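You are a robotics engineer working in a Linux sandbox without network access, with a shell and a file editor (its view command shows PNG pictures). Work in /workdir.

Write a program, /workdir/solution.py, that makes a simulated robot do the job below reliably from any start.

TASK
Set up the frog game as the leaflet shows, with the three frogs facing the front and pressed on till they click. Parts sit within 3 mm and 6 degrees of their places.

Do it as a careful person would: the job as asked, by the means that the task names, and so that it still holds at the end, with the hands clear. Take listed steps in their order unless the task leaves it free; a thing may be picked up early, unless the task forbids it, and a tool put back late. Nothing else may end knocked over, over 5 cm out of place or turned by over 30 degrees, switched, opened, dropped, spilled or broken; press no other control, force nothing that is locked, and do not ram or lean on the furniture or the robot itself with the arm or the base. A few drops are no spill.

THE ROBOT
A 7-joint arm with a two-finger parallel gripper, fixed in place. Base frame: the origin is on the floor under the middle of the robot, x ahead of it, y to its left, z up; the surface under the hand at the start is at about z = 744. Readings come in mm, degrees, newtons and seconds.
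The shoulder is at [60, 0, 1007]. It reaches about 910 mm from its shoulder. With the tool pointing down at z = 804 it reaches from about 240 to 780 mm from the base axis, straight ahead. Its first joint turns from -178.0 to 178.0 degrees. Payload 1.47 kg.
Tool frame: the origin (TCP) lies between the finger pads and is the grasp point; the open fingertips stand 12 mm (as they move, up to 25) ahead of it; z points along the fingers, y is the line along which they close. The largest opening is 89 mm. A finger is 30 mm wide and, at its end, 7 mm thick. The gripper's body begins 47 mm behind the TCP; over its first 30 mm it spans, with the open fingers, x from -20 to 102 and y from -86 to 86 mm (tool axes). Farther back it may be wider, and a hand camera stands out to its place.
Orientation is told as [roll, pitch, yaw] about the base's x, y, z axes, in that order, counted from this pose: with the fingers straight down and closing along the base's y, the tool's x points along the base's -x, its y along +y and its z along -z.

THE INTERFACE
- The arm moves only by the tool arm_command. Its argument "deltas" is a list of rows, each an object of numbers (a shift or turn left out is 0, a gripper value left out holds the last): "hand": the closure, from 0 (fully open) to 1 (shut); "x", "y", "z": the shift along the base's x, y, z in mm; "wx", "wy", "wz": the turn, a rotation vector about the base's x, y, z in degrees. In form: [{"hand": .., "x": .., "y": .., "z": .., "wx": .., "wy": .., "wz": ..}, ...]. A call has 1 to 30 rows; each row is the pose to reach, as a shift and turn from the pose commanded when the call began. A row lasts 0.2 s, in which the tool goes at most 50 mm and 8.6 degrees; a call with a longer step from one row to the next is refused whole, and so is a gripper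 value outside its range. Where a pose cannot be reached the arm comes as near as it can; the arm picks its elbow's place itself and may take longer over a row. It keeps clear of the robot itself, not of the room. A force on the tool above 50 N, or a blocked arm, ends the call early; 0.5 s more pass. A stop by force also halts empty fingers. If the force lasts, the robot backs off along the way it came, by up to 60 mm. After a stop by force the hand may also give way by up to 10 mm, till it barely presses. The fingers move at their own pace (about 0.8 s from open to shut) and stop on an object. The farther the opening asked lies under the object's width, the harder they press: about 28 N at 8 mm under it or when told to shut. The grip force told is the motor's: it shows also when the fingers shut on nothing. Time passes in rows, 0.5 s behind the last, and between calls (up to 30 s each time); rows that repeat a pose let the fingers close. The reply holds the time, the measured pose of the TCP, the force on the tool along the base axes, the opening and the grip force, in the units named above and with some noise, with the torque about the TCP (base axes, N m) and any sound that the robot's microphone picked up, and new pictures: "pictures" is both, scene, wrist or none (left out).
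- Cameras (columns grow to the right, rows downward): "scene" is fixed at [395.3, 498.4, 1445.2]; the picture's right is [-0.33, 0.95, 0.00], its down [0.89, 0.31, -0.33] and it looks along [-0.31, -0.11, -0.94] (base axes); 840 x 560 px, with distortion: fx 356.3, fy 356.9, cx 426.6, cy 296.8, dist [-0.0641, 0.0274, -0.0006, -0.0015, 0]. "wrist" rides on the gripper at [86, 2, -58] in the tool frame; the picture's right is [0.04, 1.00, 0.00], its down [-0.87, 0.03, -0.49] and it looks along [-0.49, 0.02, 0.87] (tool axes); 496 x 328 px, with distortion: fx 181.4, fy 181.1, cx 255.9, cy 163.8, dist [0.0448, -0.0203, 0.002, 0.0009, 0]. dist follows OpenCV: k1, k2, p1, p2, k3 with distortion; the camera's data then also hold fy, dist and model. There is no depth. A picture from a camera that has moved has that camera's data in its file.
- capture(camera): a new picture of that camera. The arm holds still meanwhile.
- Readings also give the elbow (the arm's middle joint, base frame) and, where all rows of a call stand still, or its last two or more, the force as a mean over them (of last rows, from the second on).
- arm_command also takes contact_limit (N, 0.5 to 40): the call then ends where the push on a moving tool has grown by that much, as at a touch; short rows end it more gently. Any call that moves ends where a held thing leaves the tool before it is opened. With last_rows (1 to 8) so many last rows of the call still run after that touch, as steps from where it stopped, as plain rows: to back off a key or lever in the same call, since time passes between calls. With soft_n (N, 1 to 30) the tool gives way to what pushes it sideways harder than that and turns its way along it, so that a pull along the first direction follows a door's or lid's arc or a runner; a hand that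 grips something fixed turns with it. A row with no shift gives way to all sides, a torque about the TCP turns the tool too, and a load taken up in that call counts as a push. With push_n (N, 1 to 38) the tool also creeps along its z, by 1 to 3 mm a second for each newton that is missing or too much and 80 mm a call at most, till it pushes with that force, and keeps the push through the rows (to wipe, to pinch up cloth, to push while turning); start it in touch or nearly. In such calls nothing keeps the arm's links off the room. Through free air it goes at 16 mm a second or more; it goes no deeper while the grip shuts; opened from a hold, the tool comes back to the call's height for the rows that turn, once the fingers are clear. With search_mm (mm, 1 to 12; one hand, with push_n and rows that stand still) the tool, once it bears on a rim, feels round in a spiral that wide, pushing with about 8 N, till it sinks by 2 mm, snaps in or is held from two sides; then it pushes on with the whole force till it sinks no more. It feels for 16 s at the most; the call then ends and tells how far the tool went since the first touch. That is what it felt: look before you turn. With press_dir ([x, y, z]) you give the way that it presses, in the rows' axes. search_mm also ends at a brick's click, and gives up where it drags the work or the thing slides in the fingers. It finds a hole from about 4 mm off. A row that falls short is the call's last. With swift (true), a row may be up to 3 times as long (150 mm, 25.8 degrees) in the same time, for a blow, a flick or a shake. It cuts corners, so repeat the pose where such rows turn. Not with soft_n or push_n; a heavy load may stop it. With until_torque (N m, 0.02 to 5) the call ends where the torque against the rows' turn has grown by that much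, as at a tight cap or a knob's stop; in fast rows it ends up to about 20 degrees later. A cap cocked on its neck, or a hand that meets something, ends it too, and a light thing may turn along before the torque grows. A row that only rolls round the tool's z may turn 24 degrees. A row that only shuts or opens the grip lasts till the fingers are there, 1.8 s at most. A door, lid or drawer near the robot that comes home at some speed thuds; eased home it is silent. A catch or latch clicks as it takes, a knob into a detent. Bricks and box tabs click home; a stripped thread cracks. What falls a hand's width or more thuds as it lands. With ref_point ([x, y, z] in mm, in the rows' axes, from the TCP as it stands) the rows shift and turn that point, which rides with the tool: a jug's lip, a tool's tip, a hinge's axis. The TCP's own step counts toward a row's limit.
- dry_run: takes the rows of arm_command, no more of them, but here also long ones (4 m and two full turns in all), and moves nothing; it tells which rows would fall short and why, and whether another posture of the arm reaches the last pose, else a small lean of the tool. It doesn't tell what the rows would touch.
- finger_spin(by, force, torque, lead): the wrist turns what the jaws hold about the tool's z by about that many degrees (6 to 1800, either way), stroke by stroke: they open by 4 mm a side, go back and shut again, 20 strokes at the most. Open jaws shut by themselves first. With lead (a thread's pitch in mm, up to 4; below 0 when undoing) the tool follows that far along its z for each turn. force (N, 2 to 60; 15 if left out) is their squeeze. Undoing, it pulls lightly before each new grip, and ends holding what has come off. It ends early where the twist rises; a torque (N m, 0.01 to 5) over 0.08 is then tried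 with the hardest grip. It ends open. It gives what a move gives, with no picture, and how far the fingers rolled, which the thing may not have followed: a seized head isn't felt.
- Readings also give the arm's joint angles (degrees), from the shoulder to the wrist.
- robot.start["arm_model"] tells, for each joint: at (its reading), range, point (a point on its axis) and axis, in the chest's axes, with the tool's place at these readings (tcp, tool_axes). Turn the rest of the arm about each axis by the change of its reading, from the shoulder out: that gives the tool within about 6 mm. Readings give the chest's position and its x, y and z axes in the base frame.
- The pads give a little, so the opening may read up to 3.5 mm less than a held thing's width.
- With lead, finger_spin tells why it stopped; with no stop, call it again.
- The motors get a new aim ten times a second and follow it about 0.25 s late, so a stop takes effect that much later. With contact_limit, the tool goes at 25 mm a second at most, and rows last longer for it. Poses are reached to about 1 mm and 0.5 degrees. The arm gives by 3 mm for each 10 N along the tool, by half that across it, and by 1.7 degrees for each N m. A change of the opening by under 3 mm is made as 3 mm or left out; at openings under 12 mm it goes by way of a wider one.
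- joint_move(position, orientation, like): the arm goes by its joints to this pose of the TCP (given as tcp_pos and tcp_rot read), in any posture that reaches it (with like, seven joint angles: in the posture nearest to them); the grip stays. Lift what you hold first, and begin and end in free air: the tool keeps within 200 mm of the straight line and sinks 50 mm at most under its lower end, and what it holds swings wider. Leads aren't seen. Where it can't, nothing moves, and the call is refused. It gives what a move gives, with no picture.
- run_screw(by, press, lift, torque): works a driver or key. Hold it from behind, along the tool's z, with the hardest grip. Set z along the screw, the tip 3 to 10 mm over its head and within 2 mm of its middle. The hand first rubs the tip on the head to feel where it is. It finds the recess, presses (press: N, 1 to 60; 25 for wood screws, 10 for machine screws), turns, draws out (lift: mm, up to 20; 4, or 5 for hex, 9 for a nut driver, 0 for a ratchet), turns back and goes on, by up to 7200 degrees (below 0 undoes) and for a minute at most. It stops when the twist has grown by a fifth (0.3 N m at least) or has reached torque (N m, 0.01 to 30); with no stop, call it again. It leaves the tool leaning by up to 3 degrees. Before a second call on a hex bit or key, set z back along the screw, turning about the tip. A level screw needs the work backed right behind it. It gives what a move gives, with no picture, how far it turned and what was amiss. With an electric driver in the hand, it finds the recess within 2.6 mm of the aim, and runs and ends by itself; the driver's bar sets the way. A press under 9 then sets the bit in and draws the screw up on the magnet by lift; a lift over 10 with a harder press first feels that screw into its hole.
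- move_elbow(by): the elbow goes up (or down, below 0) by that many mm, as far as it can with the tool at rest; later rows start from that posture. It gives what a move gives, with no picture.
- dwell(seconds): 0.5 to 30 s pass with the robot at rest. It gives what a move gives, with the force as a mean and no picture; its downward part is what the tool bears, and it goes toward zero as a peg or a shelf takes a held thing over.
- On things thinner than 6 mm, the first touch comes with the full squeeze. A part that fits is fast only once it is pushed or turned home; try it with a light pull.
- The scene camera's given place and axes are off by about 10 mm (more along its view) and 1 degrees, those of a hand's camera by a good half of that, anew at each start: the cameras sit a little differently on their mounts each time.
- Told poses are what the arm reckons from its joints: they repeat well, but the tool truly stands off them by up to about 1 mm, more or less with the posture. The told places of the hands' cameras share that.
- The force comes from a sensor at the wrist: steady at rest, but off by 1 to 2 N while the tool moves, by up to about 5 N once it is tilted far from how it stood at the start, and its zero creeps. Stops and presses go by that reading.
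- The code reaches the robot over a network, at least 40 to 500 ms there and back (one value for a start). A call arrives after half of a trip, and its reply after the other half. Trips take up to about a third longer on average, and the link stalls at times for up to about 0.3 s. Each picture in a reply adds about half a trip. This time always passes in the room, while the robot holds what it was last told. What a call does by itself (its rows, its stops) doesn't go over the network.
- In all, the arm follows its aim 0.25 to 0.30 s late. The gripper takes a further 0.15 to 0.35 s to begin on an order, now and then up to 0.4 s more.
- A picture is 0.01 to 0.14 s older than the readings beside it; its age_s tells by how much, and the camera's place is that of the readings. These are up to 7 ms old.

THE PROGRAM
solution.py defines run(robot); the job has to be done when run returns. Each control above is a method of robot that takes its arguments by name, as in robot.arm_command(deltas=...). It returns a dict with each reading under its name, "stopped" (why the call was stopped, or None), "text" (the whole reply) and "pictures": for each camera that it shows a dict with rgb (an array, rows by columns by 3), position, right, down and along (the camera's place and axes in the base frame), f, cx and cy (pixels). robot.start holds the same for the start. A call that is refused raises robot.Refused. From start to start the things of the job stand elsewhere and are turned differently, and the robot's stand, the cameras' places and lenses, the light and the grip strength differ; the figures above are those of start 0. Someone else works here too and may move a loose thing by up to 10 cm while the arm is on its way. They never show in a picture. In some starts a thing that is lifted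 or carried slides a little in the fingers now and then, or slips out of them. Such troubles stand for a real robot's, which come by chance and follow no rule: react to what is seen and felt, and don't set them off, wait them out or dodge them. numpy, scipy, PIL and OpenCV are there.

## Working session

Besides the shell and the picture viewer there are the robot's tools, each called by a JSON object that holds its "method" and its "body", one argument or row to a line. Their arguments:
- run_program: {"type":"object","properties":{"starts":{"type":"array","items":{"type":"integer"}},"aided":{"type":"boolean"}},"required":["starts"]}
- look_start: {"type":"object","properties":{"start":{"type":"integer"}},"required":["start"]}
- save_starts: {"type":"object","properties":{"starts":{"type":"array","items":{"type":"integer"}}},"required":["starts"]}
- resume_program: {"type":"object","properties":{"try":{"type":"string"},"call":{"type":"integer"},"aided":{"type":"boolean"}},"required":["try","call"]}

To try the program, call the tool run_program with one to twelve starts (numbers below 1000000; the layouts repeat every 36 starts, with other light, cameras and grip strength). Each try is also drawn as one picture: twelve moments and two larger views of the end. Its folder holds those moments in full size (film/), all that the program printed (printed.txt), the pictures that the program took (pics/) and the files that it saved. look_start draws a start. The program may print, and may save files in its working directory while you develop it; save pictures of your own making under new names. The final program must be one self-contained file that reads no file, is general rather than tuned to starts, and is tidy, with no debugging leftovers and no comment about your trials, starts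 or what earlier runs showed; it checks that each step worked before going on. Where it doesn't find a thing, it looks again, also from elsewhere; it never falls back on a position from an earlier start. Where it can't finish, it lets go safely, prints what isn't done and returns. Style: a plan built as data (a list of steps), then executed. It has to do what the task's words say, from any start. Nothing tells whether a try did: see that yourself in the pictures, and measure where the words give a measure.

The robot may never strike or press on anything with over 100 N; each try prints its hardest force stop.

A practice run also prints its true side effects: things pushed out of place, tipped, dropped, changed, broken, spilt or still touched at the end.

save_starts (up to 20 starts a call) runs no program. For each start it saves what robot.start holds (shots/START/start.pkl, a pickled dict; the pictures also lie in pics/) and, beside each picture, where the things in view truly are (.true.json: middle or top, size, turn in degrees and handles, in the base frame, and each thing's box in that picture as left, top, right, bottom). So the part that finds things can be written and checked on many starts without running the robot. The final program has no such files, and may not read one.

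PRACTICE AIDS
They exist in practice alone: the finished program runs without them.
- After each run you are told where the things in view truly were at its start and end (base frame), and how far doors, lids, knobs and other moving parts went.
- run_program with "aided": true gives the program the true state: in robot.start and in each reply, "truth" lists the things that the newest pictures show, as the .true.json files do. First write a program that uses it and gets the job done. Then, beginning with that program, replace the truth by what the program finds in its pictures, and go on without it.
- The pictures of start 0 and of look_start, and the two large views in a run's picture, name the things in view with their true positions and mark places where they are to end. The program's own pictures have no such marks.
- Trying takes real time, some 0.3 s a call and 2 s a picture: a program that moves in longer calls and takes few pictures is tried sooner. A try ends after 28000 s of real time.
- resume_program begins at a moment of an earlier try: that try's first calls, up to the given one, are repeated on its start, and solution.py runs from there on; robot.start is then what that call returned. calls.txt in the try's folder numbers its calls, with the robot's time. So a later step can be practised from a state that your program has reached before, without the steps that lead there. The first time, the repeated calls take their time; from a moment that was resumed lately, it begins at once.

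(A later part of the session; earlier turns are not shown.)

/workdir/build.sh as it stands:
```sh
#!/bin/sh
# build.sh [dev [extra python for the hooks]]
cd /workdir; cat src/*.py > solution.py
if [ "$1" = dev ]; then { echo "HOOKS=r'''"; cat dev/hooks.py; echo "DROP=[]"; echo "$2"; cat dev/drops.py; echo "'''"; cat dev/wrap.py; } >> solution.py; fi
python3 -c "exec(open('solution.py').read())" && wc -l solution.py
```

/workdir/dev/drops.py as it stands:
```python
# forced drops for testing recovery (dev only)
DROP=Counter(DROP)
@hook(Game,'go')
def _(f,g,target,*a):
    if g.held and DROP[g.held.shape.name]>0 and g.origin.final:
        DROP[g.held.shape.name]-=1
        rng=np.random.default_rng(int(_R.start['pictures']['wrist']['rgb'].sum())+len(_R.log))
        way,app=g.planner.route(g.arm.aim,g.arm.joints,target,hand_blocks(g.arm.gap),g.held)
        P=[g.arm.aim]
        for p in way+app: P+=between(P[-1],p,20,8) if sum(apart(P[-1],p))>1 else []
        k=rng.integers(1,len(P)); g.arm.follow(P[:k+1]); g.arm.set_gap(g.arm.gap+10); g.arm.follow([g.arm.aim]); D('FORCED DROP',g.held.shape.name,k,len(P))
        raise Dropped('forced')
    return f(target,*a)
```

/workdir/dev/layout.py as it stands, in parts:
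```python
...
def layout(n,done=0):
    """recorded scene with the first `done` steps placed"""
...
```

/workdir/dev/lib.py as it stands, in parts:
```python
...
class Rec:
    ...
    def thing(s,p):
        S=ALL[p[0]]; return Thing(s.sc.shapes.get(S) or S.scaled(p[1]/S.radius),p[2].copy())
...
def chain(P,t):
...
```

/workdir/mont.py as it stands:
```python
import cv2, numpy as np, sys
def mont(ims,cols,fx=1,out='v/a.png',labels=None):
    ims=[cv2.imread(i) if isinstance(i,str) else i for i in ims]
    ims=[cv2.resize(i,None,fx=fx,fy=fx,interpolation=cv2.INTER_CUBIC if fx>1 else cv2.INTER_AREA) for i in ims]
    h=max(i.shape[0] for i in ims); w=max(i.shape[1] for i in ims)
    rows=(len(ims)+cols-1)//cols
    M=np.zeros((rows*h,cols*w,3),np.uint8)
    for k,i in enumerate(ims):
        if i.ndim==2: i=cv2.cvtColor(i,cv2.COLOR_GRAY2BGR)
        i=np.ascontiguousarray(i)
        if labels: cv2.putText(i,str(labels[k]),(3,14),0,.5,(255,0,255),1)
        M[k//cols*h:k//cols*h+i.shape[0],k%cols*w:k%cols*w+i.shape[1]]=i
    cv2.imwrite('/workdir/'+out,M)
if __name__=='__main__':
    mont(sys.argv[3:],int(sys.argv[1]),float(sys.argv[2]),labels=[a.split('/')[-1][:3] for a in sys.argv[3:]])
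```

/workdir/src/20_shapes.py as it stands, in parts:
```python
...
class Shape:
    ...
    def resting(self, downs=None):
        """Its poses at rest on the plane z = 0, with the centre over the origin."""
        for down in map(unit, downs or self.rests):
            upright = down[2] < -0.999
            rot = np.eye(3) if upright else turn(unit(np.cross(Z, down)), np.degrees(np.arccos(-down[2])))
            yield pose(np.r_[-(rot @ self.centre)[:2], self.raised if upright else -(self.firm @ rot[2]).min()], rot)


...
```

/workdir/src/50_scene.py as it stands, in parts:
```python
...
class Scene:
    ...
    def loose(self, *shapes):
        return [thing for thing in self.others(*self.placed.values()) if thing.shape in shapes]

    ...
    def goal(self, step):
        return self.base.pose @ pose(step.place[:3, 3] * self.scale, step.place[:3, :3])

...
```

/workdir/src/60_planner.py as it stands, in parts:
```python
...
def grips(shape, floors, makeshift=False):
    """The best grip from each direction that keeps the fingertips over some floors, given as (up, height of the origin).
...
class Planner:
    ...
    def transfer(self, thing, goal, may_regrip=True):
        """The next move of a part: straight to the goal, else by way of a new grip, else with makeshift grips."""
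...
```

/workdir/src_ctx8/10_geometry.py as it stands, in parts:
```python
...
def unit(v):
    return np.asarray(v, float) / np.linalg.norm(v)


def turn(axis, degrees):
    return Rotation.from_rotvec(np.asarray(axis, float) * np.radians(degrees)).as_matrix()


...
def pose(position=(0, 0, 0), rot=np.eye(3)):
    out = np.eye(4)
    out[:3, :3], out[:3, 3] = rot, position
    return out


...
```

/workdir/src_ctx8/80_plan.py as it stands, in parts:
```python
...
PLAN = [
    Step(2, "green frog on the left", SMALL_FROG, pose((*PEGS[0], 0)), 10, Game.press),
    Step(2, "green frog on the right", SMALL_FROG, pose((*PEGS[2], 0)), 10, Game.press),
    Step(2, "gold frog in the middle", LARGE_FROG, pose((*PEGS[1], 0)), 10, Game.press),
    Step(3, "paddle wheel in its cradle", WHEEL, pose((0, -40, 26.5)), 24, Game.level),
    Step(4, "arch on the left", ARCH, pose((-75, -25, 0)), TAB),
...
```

```bash
cd /workdir && cat src/40_vision.py
```

```text
# ---------------------------------------------------------------- pictures

CELL = 4  # the step of maps of the ground


def sample(image, pixels):
    pixels = np.float32(pixels)
    return cv2.remap(image, pixels[..., 0], pixels[..., 1], cv2.INTER_LINEAR, borderMode=cv2.BORDER_REPLICATE)


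def grown(mask, by):
    return cv2.dilate(np.uint8(mask), np.ones((2 * by + 1,) * 2))


class Palette:
    """Tells colours apart by their hue: red and blue against green, as logarithms, which is the same in light and shade."""

    def __init__(self, anywhere, around_base, on_base):
        """Takes its measure from pixels: the cool ones around the base are the table's, and the brightest of all others are white."""
        self.white = 0
        table = self.hue(around_base)
        table = table[table[:, 0] < np.percentile(table[:, 0], 25) + 0.1]
        others = anywhere[(anywhere.max(1) < 250) & (self.hue(anywhere)[:, 0] > table[:, 0].max())]
        self.white = np.median(self.hue(others[others.min(1) >= np.percentile(others.min(1), 98)]), axis=0)
        table, wood = np.median(table, axis=0) - self.white, np.median(self.hue(on_base), axis=0)
        ranges = {"table": (0.85 * table, 1.5 * table), "wood": (0.85 * wood, 1.3 * wood), "pale": ((-0.07, 0.15), (0.1, -0.18)),
                  "gold": ((0.03, -0.4), (0, -2.5), (0.6, -2.5)), "red": ((0.65, -0.05), (2.5, 1), (2.5, -2.5), (0.7, -0.35)),
                  "green": (table - (0.17, 0.3), (-2.5, -1.1), (-2, -2.5)), "blue": ((-0.15, 0.4), (-2.5, 2.5), (-0.5, 2.5)),
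                  "maple": ((0.07, -0.1), (0.03, -0.2), (0.05, -0.33), (0.3, -0.3), (0.3, -0.12))}
        charts = {colour: cv2.fillPoly(np.ones((500, 500), np.uint8), [np.int32(self.place(np.array(hues)))], 0) for colour, hues in ranges.items()}
        self.distances = {colour: cv2.distanceTransform(chart, cv2.DIST_L2, 5) for colour, chart in charts.items()}

    def hue(self, rgb):
        logs = np.log(rgb + 8)
        return logs[..., ::2] - logs[..., 1:2] - self.white

    @staticmethod
    def place(hues):
        return 250 + 100 * hues

    def rate(self, rgb, colour, rivals):
        """How much more like the colour than like its rivals each pixel is, from -1 to 1; dark ones tell nothing."""
        smooth = cv2.GaussianBlur(rgb, (0, 0), 0.6)
        lead = np.min([self.distances[rival] for rival in rivals if rival != colour], axis=0) - self.distances[colour]
        rating = sample(np.clip(lead / 8, -1, 1), self.place(self.hue(smooth)))
        if colour == "pale":
            rating = np.minimum(rating, np.maximum(smooth[..., 1] / 30 - 2.5, 0))
        return rating * np.clip(smooth.max(-1) / 20 - 1, 0, 1)


class View:
    """A picture of the hand camera, and where it was taken from."""

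    def __init__(self, picture, tool, gap, mount=np.eye(4)):
        self.picture, self.tool = picture, tool
        self.rgb = np.float32(picture["rgb"])
        axes = np.transpose([picture["right"], picture["down"], picture["along"]])
        self.told = pose(picture["position"], Rotation.from_matrix(axes).as_matrix())
        self.camera = self.told @ mount
        self.hand = solids(tool, hand_blocks(gap)[:11])
        self.evidence = {}

    @property
    def eye(self):
        return self.camera[:3, 3]

    def project(self, points, camera=None):
        local = apply(inverse(self.camera if camera is None else camera), points)
        x, y = (local[..., i] / np.maximum(local[..., 2], 0.01) for i in (0, 1))
        lens, (k1, k2, p1, p2, _) = self.picture, self.picture["dist"]
        square = x * x + y * y
        near, square = square < 5, np.minimum(square, 3)
        gain = 1 + k1 * square + k2 * square ** 2 + 2 * (p1 * y + p2 * x) * near
        return np.stack([lens["f"] * (x * gain + p2 * square) + lens["cx"], lens["fy"] * (y * gain + p1 * square) + lens["cy"]], -1)

    def rays(self):
        """The directions in which every other pixel of every other row looks."""
        lens = self.picture
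        pixels = np.stack(np.meshgrid(*(np.arange(0.5, size, 2) for size in self.rgb.shape[1::-1])), -1)
        matrix = np.array([[lens["f"], 0, lens["cx"]], [0, lens["fy"], lens["cy"]], [0, 0, 1]])
        flat = cv2.undistortPoints(pixels.reshape(-1, 1, 2), matrix, np.array(lens["dist"], float)).reshape(pixels.shape)
        rays = flat @ self.camera[:3, :2].T + self.camera[:3, 2]
        return rays / np.linalg.norm(rays, axis=-1, keepdims=True)

    def enlarged(self, mask):
        return cv2.resize(np.uint8(mask), self.rgb.shape[1::-1], interpolation=cv2.INTER_NEAREST)

    def shows(self, points, obstacles=None):
        """Which of the points are in the picture and not behind the hand or an obstacle."""
        pixels = self.project(points)
        seen = ((pixels > 3) & (pixels < np.array(self.rgb.shape[1::-1]) - 4)).all(-1)
        seen[seen] = ~hidden(self.eye, points[seen], self.hand if obstacles is None else joined([self.hand, obstacles]))
        return seen


def outline(view, thing, obstacles=None, step=2.0):
    """Visible points on a thing's outline, in its own frame, with their outward normals in the picture."""
    shape, corners = thing.shape, view.project(apply(thing.pose, thing.shape.points)).clip(-3000, 3000)
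    firsts = np.cumsum([0] + [len(piece) for piece in shape.pieces])
    hulls = [a + cv2.convexHull(np.float32(corners[a:b]), returnPoints=False)[:, 0] for a, b in zip(firsts, firsts[1:])]
    tails, heads = np.concatenate(hulls), np.concatenate([np.roll(hull, -1) for hull in hulls])
    owner = np.repeat(range(len(hulls)), [len(hull) for hull in hulls])
    sides = shape.points[heads] - shape.points[tails]
    spacing = step * np.linalg.norm(thing.centre - view.eye) / view.picture["f"]
    run = np.r_[0, np.cumsum(np.linalg.norm(sides, axis=1))]
    side, share = np.divmod(np.interp(np.arange(0, run[-1], spacing), run, range(len(run))), 1)
    side = side.astype(int)
    points = shape.points[tails[side]] + sides[side] * share[:, None]
    pixels = view.project(apply(thing.pose, points))
    normals = (view.project(apply(thing.pose, points + 1e-3 * sides[side])) - pixels)[:, ::-1] * (1, -1)
    normals /= np.linalg.norm(normals, axis=1, keepdims=True) + 1e-12
    keep = view.shows(apply(thing.pose, points), obstacles)
    if shape.name != "base":
        out = (corners[heads] - corners[tails])[:, ::-1] * (1, -1)
        out /= np.linalg.norm(out, axis=1, keepdims=True) + 1e-12
        for offset, margin in ((0, -0.1), (1.5, 0.3)):
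            beyond = (pixels + offset * normals) @ out.T - (corners[tails] * out).sum(1)
            beyond[owner[side][:, None] == owner] = 1
            keep &= np.maximum.reduceat(beyond, np.searchsorted(owner, range(len(hulls))), axis=1).min(1) > margin
    return points[keep], normals[keep]


def profiles(image, pixels, normals, along):
    lines = pixels[:, None] + normals[:, None] * along[:, None]
    return sum(sample(image, lines + normals[:, None, ::-1] * (k, -k)) for k in (-1, 0, 1)) / 3


def edges(rgb, pixels, normals, reach):
    """How far out along each normal the sharpest change of colour lies, and whether there is one."""
    along = np.arange(-reach - 1.5, reach + 1.51, 0.5)
    line = profiles(rgb, pixels, normals, along)
    change = np.linalg.norm(line[:, :-4] + line[:, 1:-3] - line[:, 3:-1] - line[:, 4:], axis=2) / 2
    a, b, c, along = change[:, :-2], change[:, 1:-1], change[:, 2:], along[3:-3]
    best = (np.where((b >= a) & (b > c), b, 0) * np.exp(-0.5 * (along / reach) ** 2)).argmax(1)
    a, b, c = (column[np.arange(len(best)), best] for column in (a, b, c))
    return along[best] + 0.25 * np.clip((a - c) / np.minimum(a - 2 * b + c, -1e-9), -1, 1), (b >= a) & (b > c) & (b > 12)


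def borders(evidence, pixels, normals, reach):
    """How far out along each normal a colour ends, and whether anything is known there."""
    along = np.arange(-reach, reach + 0.1, 0.5)
    line = profiles(evidence, pixels, normals, along)
    return along[(np.cumsum(line, axis=1) - 0.2 * np.abs(along)).argmax(1)] + 0.25, np.abs(line).mean(1) > 0.4


@dataclass
class Match:
    """Points of an outline, and the edges in a picture that they belong on."""
    view: View
    points: np.ndarray
    pixels: np.ndarray
    normals: np.ndarray
    tried: int

    def misses(self, where, camera=None):
        return ((self.view.project(apply(where, self.points), camera) - self.pixels) * self.normals).sum(1)


def match(view, thing, reach, obstacles=None, evidence=None):
    points, normals = outline(view, thing, obstacles, max(1.5, reach / 3))
    pixels = view.project(apply(thing.pose, points))
    if not len(points):
        return Match(view, points, pixels, normals, 0)
    offsets, found = edges(view.rgb, pixels, normals, reach) if evidence is None else borders(evidence, pixels, normals, reach)
    return Match(view, points[found], (pixels + normals * offsets[:, None])[found], normals[found], len(points))


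def silhouette(view, thing):
    mask = np.zeros(view.rgb.shape[:2], np.uint8)
    corners = np.int32(16 * view.project(apply(thing.pose, thing.shape.points)).clip(-1500, 1500))
    for piece in np.split(corners, np.cumsum([len(p) for p in thing.shape.pieces])[:-1]):
        cv2.fillConvexPoly(mask, cv2.convexHull(piece), 1, shift=4)
    return mask


def unexplained(view, colour, things):
    """The evidence for a colour, leaving out the known things that have it."""
    masks = [silhouette(view, thing) for thing in things if thing.shape.colour == colour]
    return view.evidence[colour] * (1 - grown(np.any(masks, axis=0), 2)) if masks else view.evidence[colour]


# How firmly a fit holds on to a guess: along x, y and z, and about them.
FREE = np.diag([0.05] * 6)
RESTING = np.diag([0.1, 0.1, 4, 3, 3, 0.1])
UPRIGHT = np.diag([0.05, 0.05, 30, 50, 50, 0.05])
KNOWN = np.diag([2, 2, 10, 10, 10, 3])
SPINNING = np.diag([2, 2, 10, 0.1, 10, 3])
GRIPPED = np.diag([2, 6, 2, 20, 2, 20])


def in_axes_of(frame, stiffness):
    return stiffness @ np.kron(np.eye(2), frame[:3, :3].T)


class Sighting:
    """What the best few pictures show of one thing near a place, less what other things hide or account for."""

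    def __init__(self, shape, place, views, others, most=4):
        self.obstacles = joined([other.solids for other in others])
        ball = ellipsoid(place, np.array([0.7, 0.7, 0.15]) * shape.radius, corners=30)
        worth = np.array([view.shows(ball, self.obstacles).mean() ** 2 / np.linalg.norm(view.eye - place) for view in views])
        bearings = np.array([unit(view.eye - place) for view in views])
        self.evidence = {}
        while len(self.evidence) < most and worth.max() > 0:
            view = views[worth.argmax()]
            worth *= np.linalg.norm(bearings - bearings[worth.argmax()], axis=1).clip(0, 0.6)
            rays, distance = view.rays(), np.linalg.norm(place - view.eye)
            points = view.eye + rays * np.minimum(distance, (place - view.eye)[2] / np.minimum(rays[..., 2:], -1e-6))
            covered = np.linalg.norm(view.eye + rays * distance - place, axis=-1) < 2 * shape.radius
            covered[covered] = hidden(view.eye, points[covered], joined([view.hand, self.obstacles]))
            self.evidence[view] = unexplained(view, shape.colour, others) * (1 - grown(view.enlarged(covered), 1))

    def support(self, thing):
        """How much of its colour the thing's silhouettes hold, and how well they set it off from the surroundings."""
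        sums = np.array([0, 1e-6, 0, 1e-6, 0])
        for view, evidence in self.evidence.items():
            mask, pixel = silhouette(view, thing), np.linalg.norm(view.eye - thing.centre) / view.picture["f"]
            inside, around = evidence[mask > 0], evidence[grown(mask, 4) > grown(mask, 1)]
            sums += np.array([inside.sum(), np.abs(inside).sum(), around.clip(0).sum(), np.abs(around).sum(), inside.size]) * pixel ** 2
        return sums[0], sums[0] / max(sums[1], 0.4 * sums[4]) - sums[2] / sums[3]

    def fit(self, thing, rough=True, stiffness=RESTING, leeway=3):
        """Moves the thing onto its outlines. Also returns the share of them that lies on edges."""
        if not self.evidence:
            return thing, 0
        size = max(thing.shape.radius * view.picture["f"] / np.linalg.norm(view.eye - thing.centre) for view in self.evidence)
        passes = [(round(np.clip(share * size, 3, 40)), True) for share in (0.35, 0.25, 0.15, 0.08)] * rough
        middle, state = pose(thing.centre, thing.pose[:3, :3]), np.zeros(6)

        def moved(v):
            return nudged(middle, state + v) @ pose(-thing.shape.centre)

        for reach, by_colour in passes + [(reach, False) for reach in (*range(leeway, 1, -1), 2)]:
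            matches = [match(view, Thing(thing.shape, moved(0)), reach, self.obstacles, evidence if by_colour else None)
                       for view, evidence in self.evidence.items()]
            step, left = least_squares(lambda v: np.concatenate([m.misses(moved(v)) for m in matches]), 6, reach / 1.3,
                                       lambda v: np.r_[stiffness @ (state + v) * (reach if by_colour else 1), v / 3], 4)
            state = state + step
        return Thing(thing.shape, moved(0)), (np.abs(left) < 0.8 + size / 150).sum() / max(20, sum(m.tried for m in matches))

    def identify(self, guesses, benefit=0, **options):
        """Fits the most promising guesses. Returns the best one with its rating, for which colour counts at least as `benefit`."""
        guesses = sorted(guesses, key=lambda guess: -self.support(guess)[0])
        fits = []
        while guesses and len(fits) < 8:
            fits.append(self.fit(guesses[0], **options))
            guesses = [guess for guess in guesses if apart(guess.pose, guesses[0].pose)[1] > 20]
        areas, fills = np.array([self.support(thing) for thing, _ in fits]).clip(0).T
        agreements = np.array([agreement for _, agreement in fits])
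        best = (areas * agreements).argmax()
        return fits[best][0], max(fills[best], benefit) * agreements[best]


def ground_grid(middle, reach):
    cells = np.arange(-reach, reach, CELL)
    return middle + np.stack(np.meshgrid(cells, cells, [0]), -1)[:, :, 0]


def best_placement(grid, maps, patterns, yaws):
    """Where on a ground grid some patterns of polygons stand out best, each in its own map: the likeness and the pose."""
    half = int(np.linalg.norm(np.vstack(patterns[0]), axis=1).max() / CELL) + 8
    maps = np.pad(np.float32(np.dstack(maps)), ((half, half), (half, half), (0, 0)))
    placements = []
    for yaw in yaws:
        layers = np.zeros((len(patterns), 2 * half + 1, 2 * half + 1), np.float32)
        for layer, polygons in zip(layers, patterns):
            cv2.fillPoly(layer, [np.int32(16 * (half + p @ turn(Z, -yaw)[:, :2] / CELL)) for p in polygons], 1, shift=4)
        template = np.dstack([cv2.GaussianBlur(layer, (0, 0), 1) - cv2.GaussianBlur(layer, (0, 0), 5) for layer in layers])
        _, likeness, _, at = cv2.minMaxLoc(cv2.matchTemplate(maps, template, cv2.TM_CCORR) / (template ** 2).sum())
        placements.append((likeness, pose(grid[at[1], at[0]], turn(Z, yaw))))
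    return max(placements, key=lambda pair: pair[0])


def find_base(view, height):
    """The pose in which the base's warm top and dark holes match a picture best."""
    grid = ground_grid(view.eye + view.camera[:3, 2] * (height - view.eye[2]) / view.camera[2, 2], 420)
    logs, seen = np.log(sample(cv2.GaussianBlur(view.rgb, (0, 0), 0.7), view.project(grid)) + 10), view.shows(grid)
    warm = np.clip((logs[..., 0] - logs[..., 1]) * 4, -1, 1)
    dark = np.minimum(cv2.morphologyEx(logs[..., 0], cv2.MORPH_BLACKHAT, np.ones((11, 11))), 1) * (cv2.blur(warm, (11, 11)) > 0)
    return best_placement(grid, [warm * seen, 15 * dark * seen], [[0.95 * BASE.pieces[0]], [0.95 * hole for hole in HOLES]], range(0, 360, 5))[1]


def calibrate(views, base, scale, mount):
    """Fits the base's pose and scale and the camera's mount to the pictures; also tells how well they agree."""
    state = np.r_[base[:3, 3], heading(base[:3, 0]), 100 * scale, mount[:3, 3], rotvec(mount[:3, :3])]

    def misses(v):
        where = pose(state[:3] + v[:3], turn(Z, state[3] + v[3]) * (1 + v[4] / state[4]))
        return np.concatenate([m.misses(where, m.view.told @ twist(state[5:] + v[5:])) for m in matches])

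    for reach in (14, 12, 9, 7, 5, 3, 2, 2):
        thing = Thing(BASE.scaled(state[4] / 100), pose(state[:3], turn(Z, state[3])))
        for view in views:
            view.camera = view.told @ twist(state[5:])
        matches = [match(view, thing, reach) for view in views]
        step, left = least_squares(misses, 11, reach / 1.5, lambda v: np.r_[
            v / 10, (state[4] + v[4] - 96) / 2, (state[5:] + v[5:]) * (0.3, 0.3, 0.3, 2, 2, 2)], 5)
        state = state + step
    agreement = (np.abs(left) < 0.7).sum() / max(1, sum(m.tried for m in matches))
    return pose(state[:3], turn(Z, state[3])), state[4] / 100, twist(state[5:]), agreement
```

```bash
cd /workdir && sed -n 1,25p dev/lib.py | cut -c1-200; python3 - <<'E'
import json,glob,collections
c=collections.Counter()
for s in range(36):
    f=glob.glob(f'shots/{s}/**/*scene*.true.json',recursive=True)
    d=json.load(open(f[0]))
    d=d if isinstance(d,list) else d.get('things',d)
    for t in d:
        if 'frog' in t['name'] and 'game' not in t['name']:
            c[(t['name'][:5],str({k:v for k,v in t.items() if 'tilt' in k or 'lean' in k}))]+=1
print(c)
E
```

```text
import os,glob,pickle,time,sys
import numpy as np
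np.set_printoptions(precision=2,suppress=True,linewidth=190)
from mont import mont
for _f in sorted(glob.glob('/workdir/src/*.py')): exec(compile(open(_f).read(),_f,'exec'))
def logs(only=None):
    for f in sorted(glob.glob('/workdir/runs/01[23]_*/log.pkl')):
        n=int(f.split('start')[1][:3])
        if not only or n in only: yield n,pickle.load(open(f,'rb'))
def draw(view,things,fx=2,crop=None,obst=None,img=None,col=(255,0,255),at=None):
    im=view.rgb[...,::-1] if img is None else img
    im=cv2.resize(np.uint8(np.clip(im,0,255)),None,fx=fx,fy=fx,interpolation=cv2.INTER_CUBIC)
    if im.ndim==2: im=cv2.cvtColor(im,cv2.COLOR_GRAY2BGR)
    for t in things:
        for u,v in view.project(apply(t.pose,outline(view,t,obst,1.)[0])):
            u,v=int(round((u+.5)*fx-.5)),int(round((v+.5)*fx-.5))
            if 0<=u<im.shape[1] and 0<=v<im.shape[0]: im[v,u]=col
    if crop:
        c=(view.project(things[0].centre if at is None else at).clip(0,np.array(view.rgb.shape[1::-1]))*fx).astype(int); r=int(crop*fx); im=cv2.copyMakeBorder(im,r,r,r,r,0)[c[1]:c[1]+2*r,c[0]:c[0]+2*r
    return im
def calibrated(only=None):
    C=pickle.load(open('/workdir/dev/cal.pkl','rb'))
    for n,L in logs(only):
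        base,s,m=C[n]; vs=[View(l['pic'],l['pose'],l['gap'],m) for l in L['log']]
        for v,l in zip(vs,L['log']): v.tag=l['tag']
Counter({('small', "{'tilt': 90}"): 39, ('small', "{'tilt': 0}"): 33, ('large', "{'tilt': 0}"): 20, ('large', "{'tilt': 92}"): 9, ('large', "{'tilt': 99}"): 7})
```

```bash
cd /workdir && grep -h "hunt g.* frog\|follow_up g.* frog" runs/02[4-7]_*/dev.txt runs/034_*/dev.txt | grep -o "\(hunt g[a-z]* frog\).*up\[[^]]*\].*t[0-9]*/[0-9]*" | sed -E 's/hunt (g[a-z]*) frog.*up(\[[^]]*\]).* t[0-9]+\/([0-9]+)/\1 \2 \3/; s/-0\. /0 /g; s/0\. /0 /g; s/  +/ /g' | sort | uniq -c | sort -k1nr | head -30
sed -i "s#glob.glob('/workdir/src/\*.py')#glob.glob('/workdir/'+os.environ.get('SRC','src')+'/*.py')#" dev/lib.py
SRC=src_ctx7 NODRAG=1 I="(3,3,7,8)" OMP_NUM_THREADS=1 python3 -m dev.t_rests 4 0 2 | cut -c1-220
```

```text
     28 green [ 0 -0.8 -0.6] 136
     20 gold [ 1. 0 -0.] 92
     16 green [0 -0.7 -0.7] 136
     14 gold [ 1. 0.1 -0.2] 99
     14 green [0 -0.8 -0.6] 136
     12 green [ 1. 0 -0.] 90
      5 green [ 0 -0.7 -0.7] 136
      3 gold [-1. 0 -0.] 91
      3 green [-1. 0 -0.] 90
      2 gold [ 1. 0 -0.2] 99
      2 green [ 1. 0 -0.] 91
      2 green [ 1. 0.1 -0.2] 90
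      2 green [0 -0.8 -0.6] 114
      2 green [0 -1. -0.2] 102
      2 green [0 1. 0.1] 85
      2 green [1. 0 0.] 90
      1 gold [ 0.9 -0.1 -0.5] 99
      1 gold [ 1. 0 -0.1] 92
      1 gold [ 1. 0.1 -0.1] 99
      1 gold [0 -1. -0.2] 0
      1 gold [0 1. 0.1] 84
      1 green [ 0 -1. -0.2] 102
      1 green [ 0 -1. -0.2] 114
      1 green [ 1. 0 -0.] 92
      1 green [ 1. 0.1 -0.2] 92
26 green frog [-0.  -1.  -0.2] yaw339: inf (23s)
31 green frog [-0.  -1.  -0.2] yaw184: 12x(9>9) 9x(69>30) 3x(0>0) (48s)
33 green frog [-1.   0.1 -0.2] yaw351: 17y(4>14) 12y(31>60) 3x(0>0) (19s)
34 green frog [ 1.   0.1 -0.2] yaw29: 17y(4>14) 11y(31>60) 3x(0>0) (17s)
16 gold frog [-0.  -1.  -0.2] yaw218: 12x(9>9) 9x(69>30) 3x(0>0) (43s)
10 gold frog [-0.  -1.  -0.2] yaw135: inf (20s)
22 gold frog [-1.   0.1 -0.2] yaw288: 18z(16>15) 12y(61>31) 3x(0>0) (15s)
20 gold frog [ 1.   0.1 -0.2] yaw62: 17z(14>1) 12y(61>31) 3x(0>0) (16s)
```

```bash
cd /workdir && diff src_ctx7/60_planner.py src/60_planner.py; diff src_ctx7/20_shapes.py src_ctx8/20_shapes.py
```

```text
65a66,73
> def stances(thing):
>     """How a small part can be set down: much as it lies, upright or, if it is on its head, tipped so that it settles upright."""
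>     shape, up = thing.shape, thing.pose[2, :3]
>     nearest = min(shape.rests, key=lambda down: unit(down) @ up)
>     tipped = [turn(X, 36) @ -Z] if up[1] + up[2] < -0.9 else []
>     return list(shape.resting([nearest, -Z] + tipped))
> 
> 
93,94c101
<         lowest = (moving[0][..., 2] - (np.abs(moving[1][..., 2, :]) * moving[2]).sum(-1)).min(1)
<         return clearance(moving, self.scene.obstacles(*apart_from)) if self.scene else np.full(len(tools), 30), lowest - self.floor
---
>         return clearance(moving, self.scene.obstacles(*apart_from)) if self.scene else np.full(len(tools), 30), lowest(moving) - self.floor
160,161c167,170
<             joints, reached = self.kinematics.solve(ways.reshape(-1, 4, 4))
<             fine = reached.reshape(-1, 5).all(1)
---
>             fine = lowest(solids(tools, blocks)) > self.floor
>             if fine.any():
>                 joints, reached = self.kinematics.solve(ways[fine].reshape(-1, 4, 4))
>                 fine[fine] = reached = reached.reshape(-1, 5).all(1)
163c172
<                 joints = joints.reshape(-1, 5, 7)[fine]
---
>                 joints = joints.reshape(-1, 5, 7)[reached]
203,204c212,213
<             stances = [rest for rest in shape.resting() if rest[2, :3] @ (Z + up) > 0.93 + up[2]]
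<             return [pose(spot, turn(Z, yaw)) @ stance for spot in self.free_spots(thing, 3) for stance in stances for yaw in range(0, 360, 30)]
---
>             places = [pose(spot, turn(Z, yaw)) @ stance for spot in self.free_spots(thing, 3) for stance in stances(thing) for yaw in range(0, 360, 30)]
>             return [place for place in places if np.any(np.greater(apart(place, thing.pose), (25, 15)))]
227,228c236,237
<         lowest = apply(thing.pose, thing.shape.points)[:, 2].min()
<         return thing.pose[2, :3], thing.pose[2, 3] - np.clip(lowest + 2, self.scene.table, self.scene.ground(thing.centre))
---
>         bottom = apply(thing.pose, thing.shape.firm)[:, 2].min()
>         return thing.pose[2, :3], thing.pose[2, 3] - np.clip(bottom + 2, self.scene.table, self.scene.ground(thing.centre))
237c246,250
<                 choices += grips(shape, [lying], makeshift) + grips(shape, [upright]) + (scoops(shape) if shape.holder and thing.pose[2, 2] < 0.9 else [])
---
>                 choices += grips(shape, [lying], makeshift) + grips(shape, [upright])
>                 if shape.holder:
>                     choices += scoops(shape) * int(thing.pose[2, 2] < 0.9)
>                 else:
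>                     choices += [grip for tipped in stances(thing)[2:] for grip in grips(shape, [lying, (tipped[2, :3], tipped[2, 3])], True)]
43c43
<     def resting(self):
---
>     def resting(self, downs=None):
45c45
<         for down in map(unit, self.rests):
---
>         for down in map(unit, downs or self.rests):
77a78
>     toes = Face(X, width, [patch(0, (3 - y, -3, 7), (1, 11, 5))], 3)
85,87c86,88
<                  [flanks, lip_and_heel, crown_and_sole],
<                  ((0, 0, -1), (1, 0, 0.02), (-1, 0, 0.02), (0, 1, 0.16), (0, -1, -0.1), (0, 0.8, 0.61), (0, 0.69, 0.72),
<                   (0.97, -0.08, 0.22), (-0.97, -0.08, 0.22)), saddle=12 + 21 * k)
---
>                  [flanks, toes, lip_and_heel, crown_and_sole],
>                  ((0, 0, -1), (1, 0, 0.02), (-1, 0, 0.02), (0, 1, 0.16), (0, -1, -0.1), (0, 0.69, 0.72),
>                   (0.98, -0.08, 0.18), (-0.98, -0.08, 0.18)), saddle=12 + 21 * k)
188a190,194
> 
> 
> def lowest(boxes):
>     centres, axes, halves = boxes
>     return (centres[..., 2] - (np.abs(axes[..., 2, :]) * halves).sum(-1)).min(-1)
```

```bash
cd /workdir && python3 - <<'E'
from dev.ed import sub
sub('src/60_planner.py',
('''def stances(thing):
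    """How a small part can be set down: much as it lies, upright or, if it is on its head, tipped so that it settles upright."""
    shape, up = thing.shape, thing.pose[2, :3]
    nearest = min(shape.rests, key=lambda down: unit(down) @ up)
    tipped = [turn(X, 36) @ -Z] if up[1] + up[2] < -0.9 else []
    return list(shape.resting([nearest, -Z] + tipped))
''','''def tipped(thing):
    """For a part on its head or back, the pose on its heel from which it settles upright."""
    return list(thing.shape.resting([turn(X, 36) @ -Z])) if thing.pose[2, 1:3].sum() < -0.9 else []


def stances(thing):
    """How a small part can be set down: much as it lies, upright or tipped."""
    up = thing.pose[2, :3]
    return [rest for rest in thing.shape.resting() if rest[2, :3] @ (Z + up) > 0.93 + up[2]] + tipped(thing)
'''),
("[grip for tipped in stances(thing)[2:] for grip in grips(shape, [lying, (tipped[2, :3], tipped[2, 3])], True)]",
 "[grip for stance in tipped(thing) for grip in grips(shape, [lying, (stance[2, :3], stance[2, 3])], True)]"))
E
time NODRAG=1 OMP_NUM_THREADS=1 python3 -m dev.t_rests 4 0 2 | cut -c1-220; ls dev/*.py | tr '\n' ' '
```

```text
26 green frog [-1.  0. -0.] yaw339: 12y(31>60) 3x(0>0) (7s)
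31 green frog [ 1.  0. -0.] yaw184: 16z(1>1) 12y(31>60) 3x(0>0) (12s)
33 green frog [-0.  -1.  -0.2] yaw351: 11x(6>6) 9x(24>39)TIP36[  0. -13.  12.] 3x(0>0) (44s)
34 green frog [-0.   1.   0.1] yaw29: 8x(24>60) 3x(0>0) (8s)
16 green frog [-0.  -0.7 -0.7] yaw218: 14x(29>66) 9x(24>39)TIP36[  0. -13.  15.] 3x(0>0) (31s)
10 green frog [-1.   0.1 -0.2] yaw135: 18z(15>15) 11y(31>60) 3x(0>0) (15s)
22 green frog [ 1.   0.1 -0.2] yaw288: 17y(11>1) 12y(31>60) 3x(0>0) (15s)
20 gold frog [-1.  0. -0.] yaw62: 18z(1>1) 12y(61>31) 3x(0>0) (26s)
24 gold frog [ 1.  0. -0.] yaw313: 17z(1>1) 12y(31>60) 3x(0>0) (14s)
7 gold frog [-0.  -1.  -0.2] yaw195: 8x(24>39)TIP36[ 0. -4. 15.] 3x(0>0) (25s)
12 gold frog [-0.   1.   0.1] yaw324: 7x(54>30) (8s)
2 gold frog [-0.  -0.7 -0.7] yaw171: 12x(31>6) 8x(24>39)TIP36[ 0. -6. 15.] 3x(0>0) (38s)
32 gold frog [-1.   0.1 -0.2] yaw154: 18z(11>1) 12y(61>31) 3x(0>0) (17s)
5 gold frog [ 1.   0.1 -0.2] yaw284: 18y(11>1) 12y(61>31) 3x(0>0) (15s)
dev/c0.py dev/c1.py dev/drops.py dev/ed.py dev/files.py dev/fit_base.py dev/fit_frog.py dev/fit_hand.py dev/fit_misc.py dev/hooks.py dev/layout.py dev/leaf.py dev/lib.py dev/mk_scenes.py dev/replay.py dev/rests.py dev/show.py dev/t1.py dev/t_base.py dev/t_boards.py dev/t_col.py dev/t_frog136.py dev/t_haul.py dev/t_hold.py dev/t_holder.py dev/t_hunt.py dev/t_k.py dev/t_ledge.py dev/t_level.py dev/t_light.py dev/t_lost.py dev/t_map.py dev/t_noway.py dev/t_odd.py dev/t_pal.py dev/t_pal2.py dev/t_plan.py dev/t_rests.py dev/t_rocker.py dev/t_slips.py dev/t_stock.py dev/t_stock2.py dev/t_tmp.py dev/t_tmp2.py dev/t_v.py dev/t_why.py dev/wrap.py 
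real	2m20.207s
user	4m31.010s
sys	0m0.291s
```

```bash
cd /workdir && cat dev/t_plan.py | cut -c1-220; sed -n 1,22p dev/layout.py | cut -c1-220; nproc
```

```text
from dev.lib import *
import os
if not os.path.exists('dev/scenes.pkl'):
    out={}
    for n,L,vs,base,s in calibrated():
        sc=Scene(base,s,vs); sc.things.append(sc.find_leaflet(vs))
        for H,C in ((BOARD_HOLDER,SIDE_BOARD),(ARCH_HOLDER,ARCH)): sc.things.append(sc.find_holder(H.scaled(s),C.scaled(s),vs)[0])
        for st in sorted(PLAN,key=lambda s:-s.shape.radius): sc.things.append(sc.hunt(st.shape.scaled(s),vs)[0][0])
        out[n]=(sc,{k:v for k,v in L['start'].items() if k!='pictures'})
    pickle.dump(out,open('dev/scenes.pkl','wb'))
for n,(sc,start) in pickle.load(open('dev/scenes.pkl','rb')).items():
    if sys.argv[1:] and str(n) not in sys.argv: continue
    SH={st.shape.name:st.shape for st in PLAN}
    for t in sc.things:
        if t.shape.name in SH: t.shape=SH[t.shape.name].scaled(sc.scale)
    P=Planner(start); P.scene=sc; P.floor=sc.table; done=[]; t0=time.time(); print(n,end=' ')
    for st in PLAN[:int(os.environ.get('N',13))]:
        goal=sc.base.pose@pose(st.place[:3,3]*sc.scale,st.place[:3,:3]); print(''.join(w[0] for w in st.shape.name.split()),end=':')
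        for k in range(4):
            th,tr=min([(t,P.transfer(t,goal)) for t in sc.things if t.shape.name==st.shape.name and t not in done],key=lambda p:p[1].cost)
            if np.isinf(tr.cost): print('**FAIL',end=''); th.pose=goal; break
            ln=lambda T:round(np.degrees(np.arccos(min(1,-(T@tr.grip.pose)[2,2]))))
            print('%.1f'%tr.cost+('(%d>%d)'%(ln(tr.source),ln(tr.destination)) if ln(tr.source)+ln(tr.destination)>4 else '')+('n' if tr.grip.gap-tr.grip.width<10 else ''),end='' if tr.final else '+'); th.pose=tr.destina
            if tr.final: break
        done.append(th); print(end=' ')
    print('%.0fs'%(time.time()-t0),flush=True)
from dev.lib import *
SC=pickle.load(open('dev/scenes2.pkl','rb'))
def layout(n,done=0):
    """recorded scene with the first `done` steps placed"""
    d=SC[n]; sc=Scene.__new__(Scene); sc.scale=s=d['scale']; sc.table=d['table']; sc.inset=d['inset']
    sc.shapes={st.shape:st.shape.scaled(s) for st in PLAN}; sc.placed={}; sc.vacated=[]
    sc.things=[Thing(sc.shapes.get(ALL[a]) or ALL[a].scaled(r/ALL[a].radius),p.copy()) for a,r,p in d['things']]; sc.base=sc.things[0]
    sc.grid=ground_grid(np.r_[sc.base.pose[:2,3],sc.table],760)
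    for st in PLAN[:done]: t=sc.loose(sc.shapes[st.shape])[0]; t.pose=sc.goal(st); sc.placed[st]=t
    P=Planner(pickle.load(open(f'shots/{n}/start.pkl','rb'))); P.scene=sc; P.floor=sc.table
    return sc,P
2
```

```bash
cd /workdir && ./build.sh && awk '{l=length($0); if(l>120)a++; if(l>140)b++; if(l>150)c++; if(l>m)m=l} END{print a,b,c,m}' solution.py; python3 -m pyflakes solution.py 2>&1 | head; which black flake8 ruff pylint yapf autopep8; grep -n "#" solution.py | grep -v "# -----" | cut -c1-170 | wc -l; cat dev/wrap.py | head -40 | cut -c1-200
```

```text
1794 solution.py
121 21 4 158
python3.13: No module named pyflakes
42

# ======== dev wrapper
import pickle,time,traceback,functools
np.set_printoptions(precision=1,suppress=True,linewidth=200)
_F=None; _R=None
def D(*a):
    print('[%d]'%len(_R.log),*a,file=_F,flush=True)
class Abort(Exception): pass
TIMES=Counter()
class Recorder:
    def __init__(s,r): s.r=r; s.start=r.start; s.Refused=r.Refused; s.log=[]; s.truth=[]
    def __getattr__(s,name):
        def call(**kw):
            t=time.time()
            try: rep=getattr(s.r,name)(**kw); TIMES[name]+=time.time()-t; TIMES['n_'+name]+=1
            except s.Refused as e: s.log.append((name,kw,str(e))); D('REFUSED',name,e); raise
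            k=dict(rep); k['pictures']={c:{a:b for a,b in p.items() if a!='rgb'} for c,p in rep.get('pictures',{}).items()}
            s.log.append((name,kw,k))
            if name=='capture': s.truth=rep.get('truth',[])
            if rep.get('stopped') or rep.get('heard') or 'out of reach' in rep['text'] or 'push_n' in kw:
                D('   ','SEARCH' if 'push_n' in kw else kw.get('contact_limit',''),str(rep.get('stopped') or '').split(';')[0].replace('the force on the tool changed by as much as was asked','touch').
            return rep
        return call
KEY={'green frog':'green frog','gold frog':'gold frog','paddle wheel':'wheel','arch':'white arch','gold ring':'gold thr','silver ring':'silver thr','back board':'back board','side board':'side board',
def terr(thing,T=None):
    P=apply(thing.pose,thing.shape.corners if thing.shape.holder else thing.shape.points); c=[t for t in T or _R.truth if KEY[thing.shape.name] in t['name'] and 'centre' in t]
    if not c: return ''
    t=min(c,key=lambda t:np.linalg.norm(t['centre']-thing.centre)); R=turn(Z,t['yaw']); Q=P@R; m=R@(Q.min(0)+Q.max(0))/2
    per=360//len(thing.shape.likenesses); tilt=np.degrees(np.arccos(np.clip(thing.pose[2,2],-1,1)))
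    return '<err %s top%.1f y%.1f t%.0f/%d>'%(m[:2]-t['centre'][:2],P[:,2].max()-t['foot_top_z'][1],(heading(thing.pose[:,0])-t['yaw']+per/2)%per-per/2 if tilt<45 and per>20 else 0,tilt,t.get('tilt',0
def six(a,b):
    d=inverse(a)@b; return np.r_[d[:3,3],rotvec(d[:3,:3])]
def brief(t): return '%s %s yaw%.0f up%s'%(t.shape.name,t.centre.round(),heading(t.pose[:,0]),t.pose[2,:3] if t.pose[2,2]<.98 else '')
def hook(cls,name):
    def deco(f):
        if hasattr(cls,name):
            orig=getattr(cls,name); setattr(cls,name,lambda s,*a,**k:f(functools.partial(orig,s),s,*a,**k))
    return deco
EV=[]
def pack(t): return (t.shape.name,t.shape.radius,t.pose.copy())which: no black in (/usr/local/sbin:/usr/local/bin:/usr/sbin:/usr/bin:/sbin:/bin)
which: no flake8 in (/usr/local/sbin:/usr/local/bin:/usr/sbin:/usr/bin:/sbin:/bin)
which: no ruff in (/usr/local/sbin:/usr/local/bin:/usr/sbin:/usr/bin:/sbin:/bin)
which: no pylint in (/usr/local/sbin:/usr/local/bin:/usr/sbin:/usr/bin:/sbin:/bin)
which: no yapf in (/usr/local/sbin:/usr/local/bin:/usr/sbin:/usr/bin:/sbin:/bin)
which: no autopep8 in (/usr/local/sbin:/usr/local/bin:/usr/sbin:/usr/bin:/sbin:/bin)
```

```bash
cd /workdir && cat > dev/t_all.py <<'E'
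from dev.layout import *
from multiprocessing import Pool
def one(n):
    sc,P=layout(n,0); out='%d'%n
    for st in PLAN[:int(os.environ.get('N',4))]:
        S=sc.shapes[st.shape]
        t=min(sc.loose(S),key=lambda p:P.transfer(p,sc.goal(st),False).cost)
        out+=' |'+''.join(w[0:2] for w in S.name.split())+chain(P,t)
        t.pose=sc.goal(st); sc.placed[st]=t
    return out
cv2.setNumThreads(1)
with Pool(2) as p:
    for s in p.imap(one,sorted(SC)): print(s,flush=True)
E
OMP_NUM_THREADS=1 timeout 570 python3 -m dev.t_all > /tmp/t_all.txt 2>&1; sed -E 's/ \([0-9]+s\)//g; s/3x\(0>0\)/./g; s/2y\(0>0\)/./g' /tmp/t_all.txt | cut -c1-200
```

```text
0 |grfr . |grfr 14y(61>31) . |gofr 16z(2>1) 12y(61>31) . |pawh .
1 |grfr 4x(0>0) |grfr 12y(31>60) . |gofr 4x(0>0) |pawh .
2 |grfr . |grfr 12y(31>60) . |gofr 4x(0>0) |pawh 7y(30>30)
3 |grfr 12y(31>60) . |grfr 16z(1>1) 11y(31>60) . |gofr 5x(15>15) |pawh 3y(0>0)
4 |grfr . |grfr . |gofr 18y(1>1) 12y(61>31) . |pawh .
5 |grfr 4x(0>0) |grfr 12y(31>60) . |gofr 12y(31>60) . |pawh 5x(0>0)
6 |grfr 5x(15>15) |grfr 19z(30>30) 12y(31>60) . |gofr . |pawh 3y(0>0)
7 |grfr 16z(1>1) 12y(31>60) . |grfr 16z(1>1) 11y(31>60) . |gofr 17z(13>1) 12y(61>31) . |pawh .
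8 |grfr 16y(1>1) 11y(31>60) . |grfr 18y(14>14) 11y(31>60) . |gofr 5x(15>15) |pawh 6x(0>0)
9 |grfr . |grfr 16z(1>1) 12y(31>60) . |gofr 21y(4>14) 15y(31>60) 5x(15>15) |pawh .
10 |grfr . |grfr 18y(14>14) 11y(31>60) . |gofr 5x(15>15) |pawh 4y(0>0)
11 |grfr 9y(6>6) . |grfr 12y(31>60) . |gofr . |pawh .
12 |grfr 16z(1>1) 12y(61>31) . |grfr 19y(1>1) 12y(61>31) . |gofr 12y(32>60) . |pawh 5x(0>0)
13 |grfr . |grfr 16z(1>1) 11y(31>60) . |gofr 17z(13>1) 12y(61>31) . |pawh 5y(15>15)
14 |grfr . |grfr . |gofr 4x(0>0) |pawh 7y(30>30)
15 |grfr 17y(1>1) 12y(31>60) . |grfr 17z(1>1) 12y(31>60) . |gofr 17z(1>1) 12y(61>31) . |pawh .
16 |grfr 4x(0>0) |grfr 11y(31>60) . |gofr 18z(16>15) 12y(61>31) . |pawh .
17 |grfr 11y(61>31) . |grfr 12y(31>60) . |gofr . |pawh 4y(15>15)
18 |grfr . |grfr 4x(0>0) |gofr 5x(15>15) |pawh 3y(0>0)
19 |grfr . |grfr 16z(1>1) 11y(31>60) . |gofr 5x(15>15) |pawh 3y(0>0)
20 |grfr . |grfr 16z(1>1) 12y(31>60) . |gofr 12y(61>31) . |pawh .
21 |grfr . |grfr 20z(30>30) 15y(61>31) 4x(0>0) |gofr 21y(14>14) 13y(61>31) . |pawh .
22 |grfr . |grfr . |gofr 9x(15>15) |pawh 4y(15>15)
23 |grfr 17y(1>1) 12y(31>60) . |grfr 12y(31>60) . |gofr . |pawh .
24 |grfr 16z(1>1) 11y(31>60) . |grfr 16z(1>1) 11y(31>60) . |gofr 9y(7>7) . |pawh 6y(30>30)
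25 |grfr 12y(31>60) . |grfr 16z(1>1) 12y(31>60) . |gofr . |pawh 3y(0>0)
26 |grfr 4x(0>0) |grfr 16z(1>1) 11y(31>60) . |gofr 5x(15>15) |pawh .
27 |grfr . |grfr 16z(1>1) 11y(31>60) . |gofr 9y(7>7) . |pawh .
28 |grfr . |grfr . |gofr 18y(2>1) 12y(61>31) . |pawh .
29 |grfr . |grfr 17y(1>1) 12y(31>60) . |gofr . |pawh .
30 |grfr . |grfr 4x(0>0) |gofr . |pawh .
31 |grfr . |grfr 9y(6>6) . |gofr 17z(13>1) 12y(61>31) . |pawh 4y(0>0)
32 |grfr 16z(1>1) 12y(31>60) . |grfr 16z(1>1) 11y(31>60) . |gofr 17z(13>1) 12y(61>31) . |pawh 5x(0>0)
33 |grfr . |grfr 12y(31>60) . |gofr . |pawh 5y(15>15)
34 |grfr 16z(1>1) 11y(31>60) . |grfr 16z(1>1) 11y(31>60) . |gofr 12y(31>60) . |pawh .
35 |grfr . |grfr . |gofr 12y(32>60) . |pawh .
```

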